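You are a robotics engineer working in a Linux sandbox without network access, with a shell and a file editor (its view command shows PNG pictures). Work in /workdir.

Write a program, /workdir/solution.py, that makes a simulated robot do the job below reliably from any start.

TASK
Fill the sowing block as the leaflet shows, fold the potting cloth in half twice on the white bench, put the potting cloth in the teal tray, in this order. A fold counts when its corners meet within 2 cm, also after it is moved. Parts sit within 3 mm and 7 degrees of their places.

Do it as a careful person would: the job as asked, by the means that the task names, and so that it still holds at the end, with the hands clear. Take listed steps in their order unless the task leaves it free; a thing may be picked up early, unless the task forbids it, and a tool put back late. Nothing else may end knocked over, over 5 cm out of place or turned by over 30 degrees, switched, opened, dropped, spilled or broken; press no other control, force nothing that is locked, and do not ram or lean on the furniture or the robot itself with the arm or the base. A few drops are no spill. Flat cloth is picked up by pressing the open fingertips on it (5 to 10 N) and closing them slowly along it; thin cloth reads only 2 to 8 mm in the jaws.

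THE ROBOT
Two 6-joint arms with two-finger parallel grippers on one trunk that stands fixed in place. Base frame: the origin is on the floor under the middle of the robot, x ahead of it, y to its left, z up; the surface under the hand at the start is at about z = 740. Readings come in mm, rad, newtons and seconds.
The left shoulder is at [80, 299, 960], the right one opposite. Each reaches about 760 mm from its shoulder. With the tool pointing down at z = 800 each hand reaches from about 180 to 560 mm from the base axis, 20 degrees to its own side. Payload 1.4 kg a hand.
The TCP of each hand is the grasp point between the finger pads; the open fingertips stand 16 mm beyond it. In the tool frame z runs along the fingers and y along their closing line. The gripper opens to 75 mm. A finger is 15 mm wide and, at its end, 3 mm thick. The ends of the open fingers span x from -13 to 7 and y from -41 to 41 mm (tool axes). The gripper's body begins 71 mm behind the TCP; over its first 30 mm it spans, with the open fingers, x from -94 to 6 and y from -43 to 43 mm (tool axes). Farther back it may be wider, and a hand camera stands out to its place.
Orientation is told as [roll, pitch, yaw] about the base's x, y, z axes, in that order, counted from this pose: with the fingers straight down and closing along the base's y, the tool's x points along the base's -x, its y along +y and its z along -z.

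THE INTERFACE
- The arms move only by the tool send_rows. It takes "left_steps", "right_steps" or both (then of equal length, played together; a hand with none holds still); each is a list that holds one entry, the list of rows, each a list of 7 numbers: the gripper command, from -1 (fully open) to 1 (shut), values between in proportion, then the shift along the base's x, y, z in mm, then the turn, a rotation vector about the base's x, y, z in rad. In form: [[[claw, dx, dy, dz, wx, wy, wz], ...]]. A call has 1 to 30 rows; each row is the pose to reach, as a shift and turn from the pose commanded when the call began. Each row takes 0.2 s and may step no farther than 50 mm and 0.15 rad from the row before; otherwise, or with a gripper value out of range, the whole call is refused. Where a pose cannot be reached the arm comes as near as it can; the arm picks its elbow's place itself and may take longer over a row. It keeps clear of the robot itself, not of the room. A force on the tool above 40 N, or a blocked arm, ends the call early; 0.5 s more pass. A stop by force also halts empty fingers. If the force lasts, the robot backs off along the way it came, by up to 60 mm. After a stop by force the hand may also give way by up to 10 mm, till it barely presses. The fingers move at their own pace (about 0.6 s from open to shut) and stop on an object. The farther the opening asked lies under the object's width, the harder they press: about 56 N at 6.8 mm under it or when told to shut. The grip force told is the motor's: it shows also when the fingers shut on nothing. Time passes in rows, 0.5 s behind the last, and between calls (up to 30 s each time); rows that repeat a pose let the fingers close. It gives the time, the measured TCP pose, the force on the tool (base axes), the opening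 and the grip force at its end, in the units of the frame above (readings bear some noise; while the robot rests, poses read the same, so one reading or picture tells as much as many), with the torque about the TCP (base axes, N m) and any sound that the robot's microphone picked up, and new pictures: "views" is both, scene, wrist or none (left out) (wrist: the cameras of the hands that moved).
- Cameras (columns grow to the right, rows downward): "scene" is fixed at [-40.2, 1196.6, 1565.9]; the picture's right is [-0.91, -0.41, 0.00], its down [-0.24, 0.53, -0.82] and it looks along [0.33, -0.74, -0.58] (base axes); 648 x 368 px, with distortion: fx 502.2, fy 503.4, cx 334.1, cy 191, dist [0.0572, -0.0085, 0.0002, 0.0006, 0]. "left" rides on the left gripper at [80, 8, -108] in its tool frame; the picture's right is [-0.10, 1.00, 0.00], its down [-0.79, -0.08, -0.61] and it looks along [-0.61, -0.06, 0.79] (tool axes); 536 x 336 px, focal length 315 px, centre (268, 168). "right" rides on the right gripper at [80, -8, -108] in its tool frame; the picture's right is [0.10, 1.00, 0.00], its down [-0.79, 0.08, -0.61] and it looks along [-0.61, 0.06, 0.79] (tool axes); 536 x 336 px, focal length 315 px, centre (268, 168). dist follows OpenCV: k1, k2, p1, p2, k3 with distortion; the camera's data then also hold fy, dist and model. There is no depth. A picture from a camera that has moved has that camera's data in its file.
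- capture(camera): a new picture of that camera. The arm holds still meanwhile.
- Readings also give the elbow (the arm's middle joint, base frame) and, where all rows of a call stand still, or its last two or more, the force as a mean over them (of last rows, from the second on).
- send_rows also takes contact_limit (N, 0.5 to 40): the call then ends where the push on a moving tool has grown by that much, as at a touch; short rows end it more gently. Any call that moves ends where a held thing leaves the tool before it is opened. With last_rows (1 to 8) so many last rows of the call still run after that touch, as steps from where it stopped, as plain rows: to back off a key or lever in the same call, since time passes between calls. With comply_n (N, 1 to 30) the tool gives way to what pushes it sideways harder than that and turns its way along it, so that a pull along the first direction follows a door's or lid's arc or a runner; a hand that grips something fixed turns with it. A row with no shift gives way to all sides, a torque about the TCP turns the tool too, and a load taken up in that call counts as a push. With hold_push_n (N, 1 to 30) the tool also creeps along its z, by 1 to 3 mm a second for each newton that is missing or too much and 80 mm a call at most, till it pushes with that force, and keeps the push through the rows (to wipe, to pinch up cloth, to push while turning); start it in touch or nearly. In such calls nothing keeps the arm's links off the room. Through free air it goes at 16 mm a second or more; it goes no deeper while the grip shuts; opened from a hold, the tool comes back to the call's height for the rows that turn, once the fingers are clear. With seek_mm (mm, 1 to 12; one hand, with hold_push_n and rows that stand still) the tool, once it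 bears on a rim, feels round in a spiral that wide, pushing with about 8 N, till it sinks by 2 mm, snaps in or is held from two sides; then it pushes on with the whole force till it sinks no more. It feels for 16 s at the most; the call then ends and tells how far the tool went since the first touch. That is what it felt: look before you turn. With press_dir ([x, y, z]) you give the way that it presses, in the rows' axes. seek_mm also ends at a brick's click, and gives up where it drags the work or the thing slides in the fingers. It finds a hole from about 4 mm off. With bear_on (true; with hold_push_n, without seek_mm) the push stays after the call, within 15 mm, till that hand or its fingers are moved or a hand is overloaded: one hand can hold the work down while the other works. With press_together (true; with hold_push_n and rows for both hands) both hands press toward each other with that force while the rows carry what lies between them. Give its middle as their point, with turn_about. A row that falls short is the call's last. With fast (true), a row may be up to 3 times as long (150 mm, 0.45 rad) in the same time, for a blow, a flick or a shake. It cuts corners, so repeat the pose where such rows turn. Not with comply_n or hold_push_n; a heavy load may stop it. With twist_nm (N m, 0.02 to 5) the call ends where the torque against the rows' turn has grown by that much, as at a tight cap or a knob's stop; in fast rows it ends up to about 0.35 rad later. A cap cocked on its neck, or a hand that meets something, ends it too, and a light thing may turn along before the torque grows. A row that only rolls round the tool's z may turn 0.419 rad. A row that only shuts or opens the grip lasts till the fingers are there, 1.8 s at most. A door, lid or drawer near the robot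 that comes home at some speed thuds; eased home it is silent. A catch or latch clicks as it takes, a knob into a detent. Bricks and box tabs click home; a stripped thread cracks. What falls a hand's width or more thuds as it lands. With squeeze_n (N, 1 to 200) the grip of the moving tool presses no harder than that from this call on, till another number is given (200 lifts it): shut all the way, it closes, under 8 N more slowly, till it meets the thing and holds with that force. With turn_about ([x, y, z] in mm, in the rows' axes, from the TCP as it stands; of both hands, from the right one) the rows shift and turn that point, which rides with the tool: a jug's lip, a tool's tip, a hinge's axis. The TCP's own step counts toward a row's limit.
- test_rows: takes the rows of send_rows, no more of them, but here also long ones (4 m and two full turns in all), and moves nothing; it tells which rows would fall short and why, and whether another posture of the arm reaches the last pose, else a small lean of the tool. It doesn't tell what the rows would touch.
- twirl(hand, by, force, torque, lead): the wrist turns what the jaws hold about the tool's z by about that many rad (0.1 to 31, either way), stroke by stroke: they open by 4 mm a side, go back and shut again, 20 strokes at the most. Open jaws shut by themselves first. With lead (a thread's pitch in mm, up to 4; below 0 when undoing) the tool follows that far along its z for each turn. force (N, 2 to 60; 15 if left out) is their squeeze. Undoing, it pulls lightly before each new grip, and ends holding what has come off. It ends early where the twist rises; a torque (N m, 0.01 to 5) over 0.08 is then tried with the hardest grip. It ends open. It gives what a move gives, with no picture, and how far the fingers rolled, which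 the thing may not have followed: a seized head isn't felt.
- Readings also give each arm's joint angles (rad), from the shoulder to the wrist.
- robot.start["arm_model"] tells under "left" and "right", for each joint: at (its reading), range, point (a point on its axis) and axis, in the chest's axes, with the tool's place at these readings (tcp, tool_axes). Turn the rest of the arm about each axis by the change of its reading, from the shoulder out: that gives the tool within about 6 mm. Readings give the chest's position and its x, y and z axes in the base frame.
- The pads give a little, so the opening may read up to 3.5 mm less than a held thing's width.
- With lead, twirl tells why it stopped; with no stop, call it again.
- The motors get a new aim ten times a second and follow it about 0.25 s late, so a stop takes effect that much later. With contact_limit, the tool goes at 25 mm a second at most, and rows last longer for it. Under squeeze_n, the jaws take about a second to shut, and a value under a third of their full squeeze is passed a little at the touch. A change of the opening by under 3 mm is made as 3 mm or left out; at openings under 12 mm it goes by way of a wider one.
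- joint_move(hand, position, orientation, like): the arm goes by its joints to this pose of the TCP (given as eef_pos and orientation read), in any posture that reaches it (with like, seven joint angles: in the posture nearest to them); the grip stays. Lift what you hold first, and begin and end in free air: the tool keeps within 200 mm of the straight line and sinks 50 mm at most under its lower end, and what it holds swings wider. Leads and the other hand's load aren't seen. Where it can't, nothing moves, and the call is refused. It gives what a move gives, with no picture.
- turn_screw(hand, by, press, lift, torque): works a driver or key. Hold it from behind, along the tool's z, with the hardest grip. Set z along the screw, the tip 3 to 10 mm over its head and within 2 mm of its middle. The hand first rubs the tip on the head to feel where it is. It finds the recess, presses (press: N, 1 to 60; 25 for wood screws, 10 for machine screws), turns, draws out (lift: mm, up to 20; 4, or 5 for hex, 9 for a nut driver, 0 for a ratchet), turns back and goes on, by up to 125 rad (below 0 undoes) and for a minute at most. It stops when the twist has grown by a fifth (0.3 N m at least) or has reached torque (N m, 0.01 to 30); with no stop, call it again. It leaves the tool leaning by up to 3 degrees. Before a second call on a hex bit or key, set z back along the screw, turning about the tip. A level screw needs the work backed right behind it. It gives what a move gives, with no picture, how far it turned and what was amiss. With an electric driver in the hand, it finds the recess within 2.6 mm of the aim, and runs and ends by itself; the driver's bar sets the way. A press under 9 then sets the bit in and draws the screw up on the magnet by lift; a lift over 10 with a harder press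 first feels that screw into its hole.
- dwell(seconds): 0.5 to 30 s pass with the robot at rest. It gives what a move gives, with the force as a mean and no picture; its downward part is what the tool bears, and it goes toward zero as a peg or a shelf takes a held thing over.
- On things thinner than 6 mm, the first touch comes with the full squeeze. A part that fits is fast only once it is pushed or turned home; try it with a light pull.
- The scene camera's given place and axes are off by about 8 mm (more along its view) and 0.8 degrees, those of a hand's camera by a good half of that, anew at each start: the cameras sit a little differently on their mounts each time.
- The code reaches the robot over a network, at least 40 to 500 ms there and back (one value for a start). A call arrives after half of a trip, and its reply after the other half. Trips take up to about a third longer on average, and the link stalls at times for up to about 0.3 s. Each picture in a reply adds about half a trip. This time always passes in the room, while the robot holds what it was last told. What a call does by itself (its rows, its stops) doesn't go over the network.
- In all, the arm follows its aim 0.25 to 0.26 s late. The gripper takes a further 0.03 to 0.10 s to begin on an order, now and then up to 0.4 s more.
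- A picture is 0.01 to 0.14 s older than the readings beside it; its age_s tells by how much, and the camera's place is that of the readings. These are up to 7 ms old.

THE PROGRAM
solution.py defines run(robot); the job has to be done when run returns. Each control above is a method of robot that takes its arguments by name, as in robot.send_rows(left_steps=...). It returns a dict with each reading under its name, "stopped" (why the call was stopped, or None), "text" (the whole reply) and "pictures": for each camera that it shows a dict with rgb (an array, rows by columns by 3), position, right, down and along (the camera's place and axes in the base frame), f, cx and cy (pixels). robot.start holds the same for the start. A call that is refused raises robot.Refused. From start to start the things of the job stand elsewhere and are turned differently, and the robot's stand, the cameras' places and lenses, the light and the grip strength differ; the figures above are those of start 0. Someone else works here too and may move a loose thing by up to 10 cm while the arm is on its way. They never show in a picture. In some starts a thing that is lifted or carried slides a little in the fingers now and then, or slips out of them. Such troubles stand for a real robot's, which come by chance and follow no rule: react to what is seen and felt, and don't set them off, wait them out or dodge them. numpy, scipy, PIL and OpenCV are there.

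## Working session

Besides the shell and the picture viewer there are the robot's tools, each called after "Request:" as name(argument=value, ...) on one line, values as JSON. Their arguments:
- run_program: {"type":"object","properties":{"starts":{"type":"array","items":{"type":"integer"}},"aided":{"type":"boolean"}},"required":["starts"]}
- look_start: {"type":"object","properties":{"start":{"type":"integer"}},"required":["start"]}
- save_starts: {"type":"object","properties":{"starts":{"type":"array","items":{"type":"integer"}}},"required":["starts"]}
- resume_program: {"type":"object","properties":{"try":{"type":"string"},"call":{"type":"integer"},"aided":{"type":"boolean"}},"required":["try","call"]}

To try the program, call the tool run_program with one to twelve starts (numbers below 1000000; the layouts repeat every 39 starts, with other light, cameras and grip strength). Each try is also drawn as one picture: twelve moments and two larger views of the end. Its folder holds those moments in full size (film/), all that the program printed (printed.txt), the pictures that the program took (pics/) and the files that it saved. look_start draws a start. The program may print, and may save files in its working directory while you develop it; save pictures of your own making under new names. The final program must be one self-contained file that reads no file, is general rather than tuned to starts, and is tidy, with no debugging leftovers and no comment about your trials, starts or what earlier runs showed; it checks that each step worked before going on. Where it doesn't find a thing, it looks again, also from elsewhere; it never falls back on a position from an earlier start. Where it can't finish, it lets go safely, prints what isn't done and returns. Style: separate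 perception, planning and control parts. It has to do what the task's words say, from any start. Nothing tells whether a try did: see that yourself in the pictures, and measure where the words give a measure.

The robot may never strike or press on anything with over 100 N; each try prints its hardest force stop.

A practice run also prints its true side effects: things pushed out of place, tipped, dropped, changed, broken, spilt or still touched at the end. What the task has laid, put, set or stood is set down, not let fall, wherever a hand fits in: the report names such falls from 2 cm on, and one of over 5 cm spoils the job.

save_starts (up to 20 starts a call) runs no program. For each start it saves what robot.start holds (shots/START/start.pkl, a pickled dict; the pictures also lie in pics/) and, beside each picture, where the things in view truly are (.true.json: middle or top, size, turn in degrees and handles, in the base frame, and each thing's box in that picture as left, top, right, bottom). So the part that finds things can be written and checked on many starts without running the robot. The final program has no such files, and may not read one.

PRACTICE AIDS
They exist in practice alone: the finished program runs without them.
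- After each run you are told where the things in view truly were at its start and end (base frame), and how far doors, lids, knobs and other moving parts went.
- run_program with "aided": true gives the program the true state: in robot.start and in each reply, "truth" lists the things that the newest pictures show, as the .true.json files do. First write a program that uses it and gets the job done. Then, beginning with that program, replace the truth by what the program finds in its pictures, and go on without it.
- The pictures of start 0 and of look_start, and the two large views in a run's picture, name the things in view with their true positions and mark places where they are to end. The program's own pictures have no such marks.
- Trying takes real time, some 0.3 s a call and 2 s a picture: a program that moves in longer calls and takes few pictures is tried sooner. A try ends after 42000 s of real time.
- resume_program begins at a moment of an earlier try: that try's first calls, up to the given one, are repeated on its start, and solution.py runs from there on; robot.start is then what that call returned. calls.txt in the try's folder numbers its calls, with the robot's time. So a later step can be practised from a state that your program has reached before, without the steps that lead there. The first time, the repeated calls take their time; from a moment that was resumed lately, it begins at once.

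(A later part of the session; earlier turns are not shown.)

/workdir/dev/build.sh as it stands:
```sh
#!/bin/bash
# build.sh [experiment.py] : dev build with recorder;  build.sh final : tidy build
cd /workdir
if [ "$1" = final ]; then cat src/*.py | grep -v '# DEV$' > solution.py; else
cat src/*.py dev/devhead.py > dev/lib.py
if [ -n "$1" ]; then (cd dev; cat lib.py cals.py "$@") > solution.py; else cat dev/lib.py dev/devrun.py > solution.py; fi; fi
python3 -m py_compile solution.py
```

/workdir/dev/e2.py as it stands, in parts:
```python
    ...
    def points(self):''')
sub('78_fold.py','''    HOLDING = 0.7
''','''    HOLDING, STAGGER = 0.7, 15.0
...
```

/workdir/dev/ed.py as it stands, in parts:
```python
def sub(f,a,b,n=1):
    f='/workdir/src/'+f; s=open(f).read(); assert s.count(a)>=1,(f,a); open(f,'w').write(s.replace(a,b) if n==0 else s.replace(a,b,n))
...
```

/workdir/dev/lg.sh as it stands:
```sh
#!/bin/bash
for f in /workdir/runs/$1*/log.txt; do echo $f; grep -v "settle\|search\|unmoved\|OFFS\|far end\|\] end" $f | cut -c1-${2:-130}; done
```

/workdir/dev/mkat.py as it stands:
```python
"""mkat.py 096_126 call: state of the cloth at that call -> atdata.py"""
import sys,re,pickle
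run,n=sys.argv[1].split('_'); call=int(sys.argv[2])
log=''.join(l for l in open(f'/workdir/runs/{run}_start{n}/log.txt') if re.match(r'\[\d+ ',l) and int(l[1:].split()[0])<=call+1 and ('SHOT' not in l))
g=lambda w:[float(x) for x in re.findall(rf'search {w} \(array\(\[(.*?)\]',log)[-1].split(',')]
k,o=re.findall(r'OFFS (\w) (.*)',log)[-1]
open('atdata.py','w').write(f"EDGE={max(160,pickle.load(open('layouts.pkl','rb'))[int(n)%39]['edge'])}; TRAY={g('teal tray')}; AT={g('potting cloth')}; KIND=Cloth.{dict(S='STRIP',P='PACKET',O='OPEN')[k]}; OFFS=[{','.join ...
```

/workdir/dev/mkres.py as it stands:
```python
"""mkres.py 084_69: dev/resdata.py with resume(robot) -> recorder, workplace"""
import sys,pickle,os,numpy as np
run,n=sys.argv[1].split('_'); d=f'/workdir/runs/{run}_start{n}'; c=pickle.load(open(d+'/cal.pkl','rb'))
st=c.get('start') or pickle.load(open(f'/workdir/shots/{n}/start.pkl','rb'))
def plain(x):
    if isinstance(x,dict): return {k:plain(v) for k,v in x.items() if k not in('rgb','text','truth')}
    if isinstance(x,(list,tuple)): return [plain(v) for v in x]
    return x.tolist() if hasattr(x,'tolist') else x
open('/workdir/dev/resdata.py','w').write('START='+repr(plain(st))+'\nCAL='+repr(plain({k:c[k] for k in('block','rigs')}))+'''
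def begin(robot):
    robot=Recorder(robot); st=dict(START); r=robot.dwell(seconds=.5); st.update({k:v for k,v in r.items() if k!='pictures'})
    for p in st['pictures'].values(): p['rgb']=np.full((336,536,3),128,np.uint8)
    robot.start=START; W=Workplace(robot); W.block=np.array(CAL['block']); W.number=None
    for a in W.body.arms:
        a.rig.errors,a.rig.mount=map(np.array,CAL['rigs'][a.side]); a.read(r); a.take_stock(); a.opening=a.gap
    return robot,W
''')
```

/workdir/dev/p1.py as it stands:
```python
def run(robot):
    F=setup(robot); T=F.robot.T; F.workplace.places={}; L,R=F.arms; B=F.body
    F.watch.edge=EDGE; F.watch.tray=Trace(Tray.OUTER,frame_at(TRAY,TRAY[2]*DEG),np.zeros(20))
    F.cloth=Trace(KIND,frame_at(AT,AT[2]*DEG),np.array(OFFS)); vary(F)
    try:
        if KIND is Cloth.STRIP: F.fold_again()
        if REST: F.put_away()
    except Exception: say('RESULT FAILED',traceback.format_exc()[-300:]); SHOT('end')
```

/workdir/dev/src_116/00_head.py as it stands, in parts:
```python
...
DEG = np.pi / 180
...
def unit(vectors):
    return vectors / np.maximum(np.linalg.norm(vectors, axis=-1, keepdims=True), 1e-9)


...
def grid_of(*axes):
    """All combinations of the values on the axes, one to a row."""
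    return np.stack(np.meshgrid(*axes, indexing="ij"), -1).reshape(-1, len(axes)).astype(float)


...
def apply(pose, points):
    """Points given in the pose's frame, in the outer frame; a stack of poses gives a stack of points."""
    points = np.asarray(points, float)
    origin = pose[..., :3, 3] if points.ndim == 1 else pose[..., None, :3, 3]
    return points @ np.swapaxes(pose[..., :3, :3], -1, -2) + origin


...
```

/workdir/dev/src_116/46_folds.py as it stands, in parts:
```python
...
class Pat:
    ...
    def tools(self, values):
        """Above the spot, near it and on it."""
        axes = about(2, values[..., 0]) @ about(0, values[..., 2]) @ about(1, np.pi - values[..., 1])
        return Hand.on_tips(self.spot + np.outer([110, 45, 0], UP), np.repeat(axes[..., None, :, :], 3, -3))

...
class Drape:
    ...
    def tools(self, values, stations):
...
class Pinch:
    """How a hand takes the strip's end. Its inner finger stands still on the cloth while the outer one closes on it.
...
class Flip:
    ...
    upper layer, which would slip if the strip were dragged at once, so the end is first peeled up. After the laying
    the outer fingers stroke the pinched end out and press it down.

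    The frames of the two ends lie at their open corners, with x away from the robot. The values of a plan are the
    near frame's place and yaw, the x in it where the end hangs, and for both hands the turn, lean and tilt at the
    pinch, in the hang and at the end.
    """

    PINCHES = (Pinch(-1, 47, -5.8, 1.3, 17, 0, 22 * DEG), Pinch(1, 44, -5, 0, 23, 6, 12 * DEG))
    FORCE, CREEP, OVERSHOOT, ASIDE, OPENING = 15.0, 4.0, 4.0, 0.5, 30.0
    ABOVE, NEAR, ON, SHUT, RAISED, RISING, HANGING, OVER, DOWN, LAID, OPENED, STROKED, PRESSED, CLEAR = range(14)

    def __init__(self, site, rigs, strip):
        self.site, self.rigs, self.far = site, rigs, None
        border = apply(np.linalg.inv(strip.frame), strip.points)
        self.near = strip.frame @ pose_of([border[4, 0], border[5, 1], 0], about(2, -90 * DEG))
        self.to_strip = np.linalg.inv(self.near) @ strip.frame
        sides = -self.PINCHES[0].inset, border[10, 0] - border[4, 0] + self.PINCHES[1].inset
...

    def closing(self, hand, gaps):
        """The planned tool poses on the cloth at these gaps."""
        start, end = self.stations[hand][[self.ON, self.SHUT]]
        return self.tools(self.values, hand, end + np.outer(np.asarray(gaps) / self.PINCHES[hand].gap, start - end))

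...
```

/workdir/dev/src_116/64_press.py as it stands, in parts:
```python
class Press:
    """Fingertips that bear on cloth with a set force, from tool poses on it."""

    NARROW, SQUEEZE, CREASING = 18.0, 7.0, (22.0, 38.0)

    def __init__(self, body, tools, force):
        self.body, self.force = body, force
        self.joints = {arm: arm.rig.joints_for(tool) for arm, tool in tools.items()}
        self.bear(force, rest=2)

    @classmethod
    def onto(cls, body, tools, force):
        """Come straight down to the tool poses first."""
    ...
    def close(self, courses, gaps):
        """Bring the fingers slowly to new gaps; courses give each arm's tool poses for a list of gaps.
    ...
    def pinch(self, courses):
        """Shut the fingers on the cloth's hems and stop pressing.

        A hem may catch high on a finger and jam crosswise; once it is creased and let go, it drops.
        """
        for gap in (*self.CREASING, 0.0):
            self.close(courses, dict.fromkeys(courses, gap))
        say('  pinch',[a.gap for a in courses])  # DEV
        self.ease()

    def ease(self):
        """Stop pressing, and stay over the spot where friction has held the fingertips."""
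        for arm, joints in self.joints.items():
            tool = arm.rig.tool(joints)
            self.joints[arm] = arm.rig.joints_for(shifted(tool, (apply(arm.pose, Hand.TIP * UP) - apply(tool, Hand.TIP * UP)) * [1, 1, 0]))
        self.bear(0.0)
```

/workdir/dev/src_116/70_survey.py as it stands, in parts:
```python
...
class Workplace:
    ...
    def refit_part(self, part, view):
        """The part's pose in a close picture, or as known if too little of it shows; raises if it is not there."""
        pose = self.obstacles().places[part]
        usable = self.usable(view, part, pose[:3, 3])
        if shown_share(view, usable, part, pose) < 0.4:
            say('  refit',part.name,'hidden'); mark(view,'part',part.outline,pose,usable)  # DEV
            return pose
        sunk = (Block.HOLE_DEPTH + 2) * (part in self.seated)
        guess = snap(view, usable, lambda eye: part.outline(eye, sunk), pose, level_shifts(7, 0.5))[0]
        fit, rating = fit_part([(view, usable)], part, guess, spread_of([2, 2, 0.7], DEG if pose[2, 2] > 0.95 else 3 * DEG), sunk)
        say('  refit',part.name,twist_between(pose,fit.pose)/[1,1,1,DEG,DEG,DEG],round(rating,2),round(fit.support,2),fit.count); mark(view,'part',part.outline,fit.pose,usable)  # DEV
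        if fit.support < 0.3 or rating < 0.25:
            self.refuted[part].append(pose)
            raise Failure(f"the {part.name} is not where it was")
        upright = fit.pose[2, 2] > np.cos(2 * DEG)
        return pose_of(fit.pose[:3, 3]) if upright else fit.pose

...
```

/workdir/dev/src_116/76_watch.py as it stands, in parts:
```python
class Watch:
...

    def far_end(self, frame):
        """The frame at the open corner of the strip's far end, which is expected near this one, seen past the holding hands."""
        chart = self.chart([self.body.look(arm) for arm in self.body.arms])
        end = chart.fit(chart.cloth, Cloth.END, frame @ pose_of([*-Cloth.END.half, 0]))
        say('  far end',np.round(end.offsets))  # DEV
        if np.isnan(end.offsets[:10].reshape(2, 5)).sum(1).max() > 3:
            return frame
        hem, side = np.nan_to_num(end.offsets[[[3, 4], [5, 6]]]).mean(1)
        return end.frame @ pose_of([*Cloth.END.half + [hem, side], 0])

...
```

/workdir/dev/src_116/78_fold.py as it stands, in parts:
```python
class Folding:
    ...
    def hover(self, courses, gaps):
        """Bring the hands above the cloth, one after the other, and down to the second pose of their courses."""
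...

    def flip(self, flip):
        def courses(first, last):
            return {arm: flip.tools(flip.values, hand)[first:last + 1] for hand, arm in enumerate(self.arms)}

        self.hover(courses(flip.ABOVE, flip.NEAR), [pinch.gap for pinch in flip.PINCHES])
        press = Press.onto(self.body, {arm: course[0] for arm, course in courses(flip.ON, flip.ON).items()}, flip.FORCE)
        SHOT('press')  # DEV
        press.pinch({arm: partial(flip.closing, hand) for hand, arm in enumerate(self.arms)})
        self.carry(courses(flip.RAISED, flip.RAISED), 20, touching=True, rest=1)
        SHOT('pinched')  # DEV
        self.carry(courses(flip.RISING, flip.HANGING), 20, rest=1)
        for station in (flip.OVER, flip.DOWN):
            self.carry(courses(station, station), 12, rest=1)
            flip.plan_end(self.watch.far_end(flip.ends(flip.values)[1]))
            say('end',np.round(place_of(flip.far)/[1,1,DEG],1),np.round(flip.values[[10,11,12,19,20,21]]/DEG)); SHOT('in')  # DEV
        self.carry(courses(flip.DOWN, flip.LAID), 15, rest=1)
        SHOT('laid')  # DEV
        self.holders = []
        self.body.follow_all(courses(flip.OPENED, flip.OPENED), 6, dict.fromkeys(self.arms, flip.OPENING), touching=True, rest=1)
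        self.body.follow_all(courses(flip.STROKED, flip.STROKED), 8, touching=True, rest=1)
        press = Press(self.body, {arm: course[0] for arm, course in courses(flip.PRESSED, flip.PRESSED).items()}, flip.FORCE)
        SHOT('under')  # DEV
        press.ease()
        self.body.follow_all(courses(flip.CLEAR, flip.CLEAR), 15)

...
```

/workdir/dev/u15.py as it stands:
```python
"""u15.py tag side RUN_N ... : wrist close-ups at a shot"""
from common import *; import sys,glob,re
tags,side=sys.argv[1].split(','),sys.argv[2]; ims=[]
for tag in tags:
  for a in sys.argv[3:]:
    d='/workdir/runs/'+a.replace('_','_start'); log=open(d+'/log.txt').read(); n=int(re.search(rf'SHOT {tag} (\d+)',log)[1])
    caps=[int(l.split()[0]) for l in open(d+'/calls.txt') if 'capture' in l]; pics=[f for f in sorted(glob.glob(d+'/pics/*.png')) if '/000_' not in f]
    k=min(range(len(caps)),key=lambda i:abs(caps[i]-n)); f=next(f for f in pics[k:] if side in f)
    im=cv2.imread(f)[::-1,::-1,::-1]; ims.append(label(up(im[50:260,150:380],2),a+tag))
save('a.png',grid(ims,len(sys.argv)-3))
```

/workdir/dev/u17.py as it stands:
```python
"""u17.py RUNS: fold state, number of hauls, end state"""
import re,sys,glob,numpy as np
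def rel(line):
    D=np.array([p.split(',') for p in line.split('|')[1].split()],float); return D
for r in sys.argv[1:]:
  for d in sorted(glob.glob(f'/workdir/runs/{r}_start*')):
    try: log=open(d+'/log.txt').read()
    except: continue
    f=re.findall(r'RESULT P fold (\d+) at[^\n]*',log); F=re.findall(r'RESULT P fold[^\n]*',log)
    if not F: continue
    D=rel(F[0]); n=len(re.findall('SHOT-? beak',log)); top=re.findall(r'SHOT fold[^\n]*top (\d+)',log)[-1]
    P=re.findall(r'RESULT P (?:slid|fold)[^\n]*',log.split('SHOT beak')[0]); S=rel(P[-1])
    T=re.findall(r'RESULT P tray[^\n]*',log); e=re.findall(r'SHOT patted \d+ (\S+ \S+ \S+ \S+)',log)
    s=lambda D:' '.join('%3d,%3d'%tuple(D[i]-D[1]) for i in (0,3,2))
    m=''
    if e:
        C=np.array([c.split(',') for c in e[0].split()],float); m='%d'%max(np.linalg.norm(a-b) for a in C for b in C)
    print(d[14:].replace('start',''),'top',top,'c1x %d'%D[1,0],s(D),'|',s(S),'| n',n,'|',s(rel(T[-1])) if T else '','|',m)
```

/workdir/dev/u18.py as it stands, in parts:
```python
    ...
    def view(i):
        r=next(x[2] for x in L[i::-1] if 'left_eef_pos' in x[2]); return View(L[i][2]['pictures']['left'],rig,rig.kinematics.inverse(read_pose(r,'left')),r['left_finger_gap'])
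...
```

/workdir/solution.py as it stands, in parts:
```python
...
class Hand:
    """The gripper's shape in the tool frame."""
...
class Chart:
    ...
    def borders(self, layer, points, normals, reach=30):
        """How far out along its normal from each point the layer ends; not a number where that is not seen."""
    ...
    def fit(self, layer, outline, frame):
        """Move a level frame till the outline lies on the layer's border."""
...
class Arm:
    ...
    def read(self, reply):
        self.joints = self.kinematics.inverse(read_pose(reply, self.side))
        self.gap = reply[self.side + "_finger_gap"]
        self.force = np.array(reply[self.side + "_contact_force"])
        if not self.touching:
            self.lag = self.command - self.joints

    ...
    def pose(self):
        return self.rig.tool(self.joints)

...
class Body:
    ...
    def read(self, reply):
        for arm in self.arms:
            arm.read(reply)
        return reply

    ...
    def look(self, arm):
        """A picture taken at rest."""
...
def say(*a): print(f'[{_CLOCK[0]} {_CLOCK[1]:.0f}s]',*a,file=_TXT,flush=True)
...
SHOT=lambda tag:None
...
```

```bash
cd /workdir/dev; cat ed.py; cat > e1.py <<'E'
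from ed import *
sub('64_press.py','NARROW, SQUEEZE, CREASING = 18.0, 7.0, (22.0, 38.0)','NARROW, SQUEEZE = 18.0, 7.0')
sub('64_press.py','''        """Shut the fingers on the cloth's hems and stop pressing.

        A hem may catch high on a finger and jam crosswise; once it is creased and let go, it drops.
        """
        for gap in (*self.CREASING, 0.0):
            self.close(courses, dict.fromkeys(courses, gap))
''','''        """Shut the fingers on the cloth's hems and stop pressing."""
        self.close(courses, dict.fromkeys(courses, 0.0))
''')
sub('46_folds.py','Pinch(-1, 47, -5.8, 1.3','Pinch(-1, 46, -6.8, 1.3')
sub('46_folds.py','''    FORCE, CREEP, OVERSHOOT, ASIDE, OPENING = 15.0, 4.0, 4.0, 0.5, 30.0''','''    FORCE, BITE, CREEP, OVERSHOOT, ASIDE, OPENING = 15.0, 36.6, 4.0, 8.0, 0.5, 30.0''')
sub('46_folds.py','''    def closing(self, hand, gaps):''','''    def shift_bite(self, shift):
        """Let the left hand take hold so much farther from the hem."""
        self.stations[0][:self.HANGING, 1] += shift

    def closing(self, hand, gaps):''')
sub('76_watch.py','''    def far_end(self, frame):''','''    def bite(self, arm, corner):
        """How far from the hem a hand's inner fingertip presses, near the frame at the strip's open corner; not a number if unseen."""
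        chart = self.chart([self.body.look(arm)])
        tips = apply(np.linalg.inv(corner) @ arm.pose, grid_of([0], [-arm.gap / 2, arm.gap / 2], [Hand.TIP]))
        return tips[:, 0].max() + chart.borders(chart.cloth, apply(corner, [[0, -35, 0]]), -corner[None, :3, 0], 18)[0]

    def far_end(self, frame):''')
sub('78_fold.py','''    def flip(self, flip):
        def courses(first, last):
            return {arm: flip.tools(flip.values, hand)[first:last + 1] for hand, arm in enumerate(self.arms)}

        self.hover(courses(flip.ABOVE, flip.NEAR), [pinch.gap for pinch in flip.PINCHES])
        press = Press.onto(self.body, {arm: course[0] for arm, course in courses(flip.ON, flip.ON).items()}, flip.FORCE)
        SHOT('press')  # DEV
        press.pinch({arm: partial(flip.closing, hand) for hand, arm in enumerate(self.arms)})
''','''    def pinch_end(self, flip):
        """Take hold of the strip's end. A bite that is a little too long draws the upper layer in, so it is measured and mended first."""
        for tries_left in (3, 2, 1, 0):
            press = Press.onto(self.body, {arm: flip.tools(flip.values, hand)[flip.ON] for hand, arm in enumerate(self.arms)}, flip.FORCE)
            miss = np.nan_to_num(self.watch.bite(self.arms[0], flip.near) - flip.BITE)
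            say('  bite',round(miss,1))  # DEV
            if abs(miss) < 1.6 - 0.2 * tries_left or not tries_left:
                break
            press.ease()
            flip.shift_bite(-0.9 * miss)
        SHOT('press')  # DEV
        press.pinch({arm: partial(flip.closing, hand) for hand, arm in enumerate(self.arms)})

    def flip(self, flip):
        def courses(first, last):
            return {arm: flip.tools(flip.values, hand)[first:last + 1] for hand, arm in enumerate(self.arms)}

        self.hover(courses(flip.ABOVE, flip.NEAR), [pinch.gap for pinch in flip.PINCHES])
        self.pinch_end(flip)
''')
sub('70_survey.py','''        """The part's pose in a close picture, or as known if too little of it shows; raises if it is not there."""''','''        """The part's pose in a close picture, or as known if too little of it shows; raises if it is not there.

        A part that is seen end on does not show its colours.
        """''')
sub('70_survey.py','''        if fit.support < 0.3 or rating < 0.25:''','''        end_on = abs(unit(view.camera[:3, 3] - pose[:3, 3]) @ pose[:3, 2]) > np.cos(12 * DEG)
        if fit.support < 0.3 or (rating < 0.25 and not end_on):''')
E
PYTHONPATH=. python3 e1.py; grep -n "def apply" -A5 ../src/00_head.py; cat v1.py; ./build.sh y1.py && python3 -c "
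import ast;ast.parse(open('/workdir/solution.py').read());print('ok')"
```

```text
def sub(f,a,b,n=1):
    f='/workdir/src/'+f; s=open(f).read(); assert s.count(a)>=1,(f,a); open(f,'w').write(s.replace(a,b) if n==0 else s.replace(a,b,n))
def between(f,a,b,new):
    """replace from the start of a up to (not including) b; b None = end"""
    f='/workdir/src/'+f; s=open(f).read(); i=s.index(a); j=len(s) if b is None else s.index(b,i+1); open(f,'w').write(s[:i]+new+s[j:])
74:def apply(pose, points):
75-    """Points given in the pose's frame, in the outer frame; a stack of poses gives a stack of points."""
76-    points = np.asarray(points, float)
77-    origin = pose[..., :3, 3] if points.ndim == 1 else pose[..., None, :3, 3]
78-    return points @ np.swapaxes(pose[..., :3, :3], -1, -2) + origin
79-
V={n:dict(sq=22) for n in (1,6,15,20,5,7)}
def vary(F,v): Press.FIRM=v.get('sq',200)
ok
```

```bash
cd /workdir/dev; echo 'V={}
def vary(F,v): pass' > v1.py; python3 mkres.py 105_20; python3 mkat.py 105_20 173; ./build.sh resdata.py atdata.py cw.py p1.py; cat atdata.py; python3 -c "
import ast;ast.parse(open('/workdir/solution.py').read());print('ok')"
```

```text
EDGE=253.0; TRAY=[440.21, -330.08, -88.47]; AT=[504.81, -7.69, 88.81]; KIND=Cloth.STRIP; OFFS=[-6.,-4.,5.,1.,-1.,4.,1.,-2.,-2.,-2.,1.,-3.,-3.,-2.,9.,2.,0.,-2.,0.,-1.]
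REST=True
def vary(F): pass
ok
```

Request:
resume_program(try="105_start20", call=173, aided=true)

```text
start 20: the program ran to its end; ended at 564 s after 174 calls; force stops 0; side effects: none; picture: runs/118_start20/film.png
truly, at the start (base frame, mm): sowing block middle [619.0, 312.0, 754.0], turned -78.0 degrees; red seed tube middle [405.0, 271.0, 769.0], turned 20.0 degrees; yellow seed tube middle [355.0, 178.0, 769.0], turned -127.0 degrees; blue seed tube middle [467.0, 542.0, 769.0], turned 150.0 degrees; green seed tube middle [284.0, 150.0, 769.0], turned -169.0 degrees; purple seed tube middle [311.0, 413.0, 769.0], turned 33.0 degrees; soil tamper middle [463.0, 188.0, 775.0], turned 32.0 degrees; dust blower middle [315.0, 355.0, 782.0], turned 109.0 degrees; leaf brush middle [493.0, 387.0, 781.0], turned 30.0 degrees; dropper bottle middle [475.0, 254.0, 780.0], turned -88.0 degrees; seedling dibber middle [342.0, 236.0, 784.0], turned -52.0 degrees; potting cloth middle [497.0, -42.0, 741.0], its own corners [[312.0, 116.0, 742.0], [331.0, -207.0, 741.0], [673.0, -193.0, 741.0], [654.0, 130.0, 741.0]], 100% lying open; white bench top [598.0, 0.0, 740.0], turned -90.0 degrees; teal tray top [443.0, -328.0, 744.0], turned -88.0 degrees; teal tray middle [443.0, -328.0, 752.0], turned -88.0 degrees
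truly, at the end (base frame, mm): sowing block middle [619.0, 312.0, 754.0], turned -78.0 degrees; red seed tube middle [405.0, 271.0, 769.0], turned 20.0 degrees; yellow seed tube middle [355.0, 178.0, 769.0], turned -127.0 degrees; blue seed tube middle [467.0, 542.0, 769.0], turned 150.0 degrees; green seed tube middle [283.0, 152.0, 769.0], turned -170.0 degrees; purple seed tube middle [311.0, 413.0, 769.0], turned 33.0 degrees; soil tamper middle [463.0, 188.0, 775.0], turned 32.0 degrees; dust blower middle [315.0, 355.0, 782.0], turned 109.0 degrees; leaf brush middle [493.0, 387.0, 781.0], turned 30.0 degrees; dropper bottle middle [475.0, 254.0, 780.0], turned -88.0 degrees; seedling dibber middle [342.0, 236.0, 784.0], turned -52.0 degrees; potting cloth middle [441.0, -322.0, 749.0], its own corners [[351.0, -256.0, 759.0], [361.0, -254.0, 745.0], [359.0, -249.0, 747.0], [362.0, -248.0, 758.0]], 27% lying open; white bench top [598.0, 0.0, 740.0], turned -90.0 degrees; teal tray top [443.0, -328.0, 744.0], turned -88.0 degrees; teal tray middle [443.0, -328.0, 752.0], turned -88.0 degrees; black point tile middle [301.0, 906.0, 766.0], turned -90.0 degrees
```

```bash
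cd /workdir/dev; ./lg.sh 118 | head -40; python3 u15.py press,pinched left 118_20
```

```text
/workdir/runs/118_start20/log.txt
[1 321s] flip 0.3 [341, 79, -1, -84, 0, 0, 29, 0, -9, 28, 2, -24, 30, 0, 0, 19, 1, -1, 19, 1, -25, 19]
[15 354s]   bite -1.7
[22 362s]   bite 0.6
[26 363s] SHOT press 24 342,81,1 664,63,1 668,66,3 347,77,4 top 17 g 44.8 44.2
[27 367s]   pinch [6.7, 8.7]
[33 371s] SHOT pinched 31 396,77,19 663,57,1 668,60,3 396,73,24 top 42 g 3.9 7.6
[43 382s] SHOT in 41 346,78,108 476,76,1 480,79,3 347,73,113 top 129 g 3.9 7.6
[52 389s] SHOT in 50 410,74,65 476,76,1 480,79,3 413,69,70 top 87 g 3.9 7.6
[57 392s] SHOT laid 55 446,74,11 476,76,1 480,79,3 449,69,16 top 31 g 3.9 7.6
[64 399s] SHOT under 62 480,82,2 477,78,0 481,80,1 483,78,2 top 26 g 30.2 30.2
[78 422s] SHOT fold 78 477,82,15 477,78,1 481,80,3 481,77,14 top 26 g 30.2 0.0
[78 422s] RESULT P fold 15 at 403 -3 -1 | 73,86 74,82 78,84 78,81
[87 435s] haul 11.5 [403, -3, -1, 20, -2, -42, -1, 43, 29]
[87 435s] slide 1 0.1 [424. -56.  95.] [428. -67.  94. -36.  16.  -0.   3.   3.]
[96 457s]   short [ 9.29  0.37 -0.  ]
[110 475s] SHOT slid 110 341,6,15 347,9,1 345,13,3 349,13,15 top 27 g 30.2 0.0
[110 475s] RESULT P slid 16 at 427 -66 90 | 72,86 75,80 79,82 79,78
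[119 488s] haul 1.4 [427, -66, 90, 1, 1, 8, 6, 37, 21]
[129 502s] SHOT beak 127 341,6,15 347,9,1 345,13,3 349,13,15 top 27 g 30.2 40.6
[135 508s] SHOT gripped 133 340,6,15 347,10,1 345,14,3 349,13,15 top 28 g 30.2 3.4
[141 517s] SHOT in 139 353,-255,21 361,-254,5 359,-249,7 362,-248,19 top 33 g 30.2 1.7
[154 537s] SHOT tray 154 353,-255,21 361,-254,5 359,-249,7 362,-248,19 top 32 g 30.2 0.0
[154 537s] RESULT P tray 18 at 441 -325 91 | 71,87 72,79 77,81 78,78
[174 564s] SHOT patted 174 351,-256,19 361,-254,5 359,-249,7 362,-248,18 top 32 g 30.2 5.9
```

View /workdir/view/a.png

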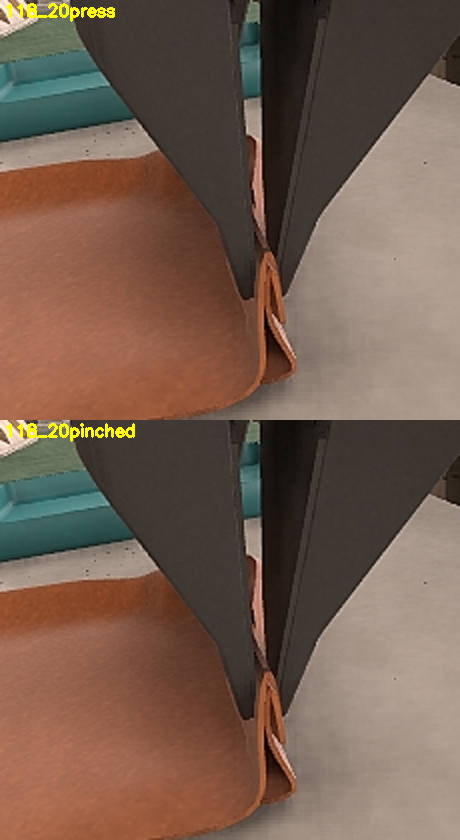

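```bash
cd /workdir/dev; ./build.sh y1.py && python3 -c "
import ast;ast.parse(open('/workdir/solution.py').read());print('ok')"; tail -3 ../solution.py | cut -c1-80
```

```text
ok
            d=lambda i,j:np.linalg.norm(C[i]-C[j]); sp=0 if kind=='O' else max(d
            say('RESULT',kind,tag,round(sp),'at',ints(place_of(c.frame)/[1,1,DEG
    SHOT=shot; _run(robot); say('END')
```

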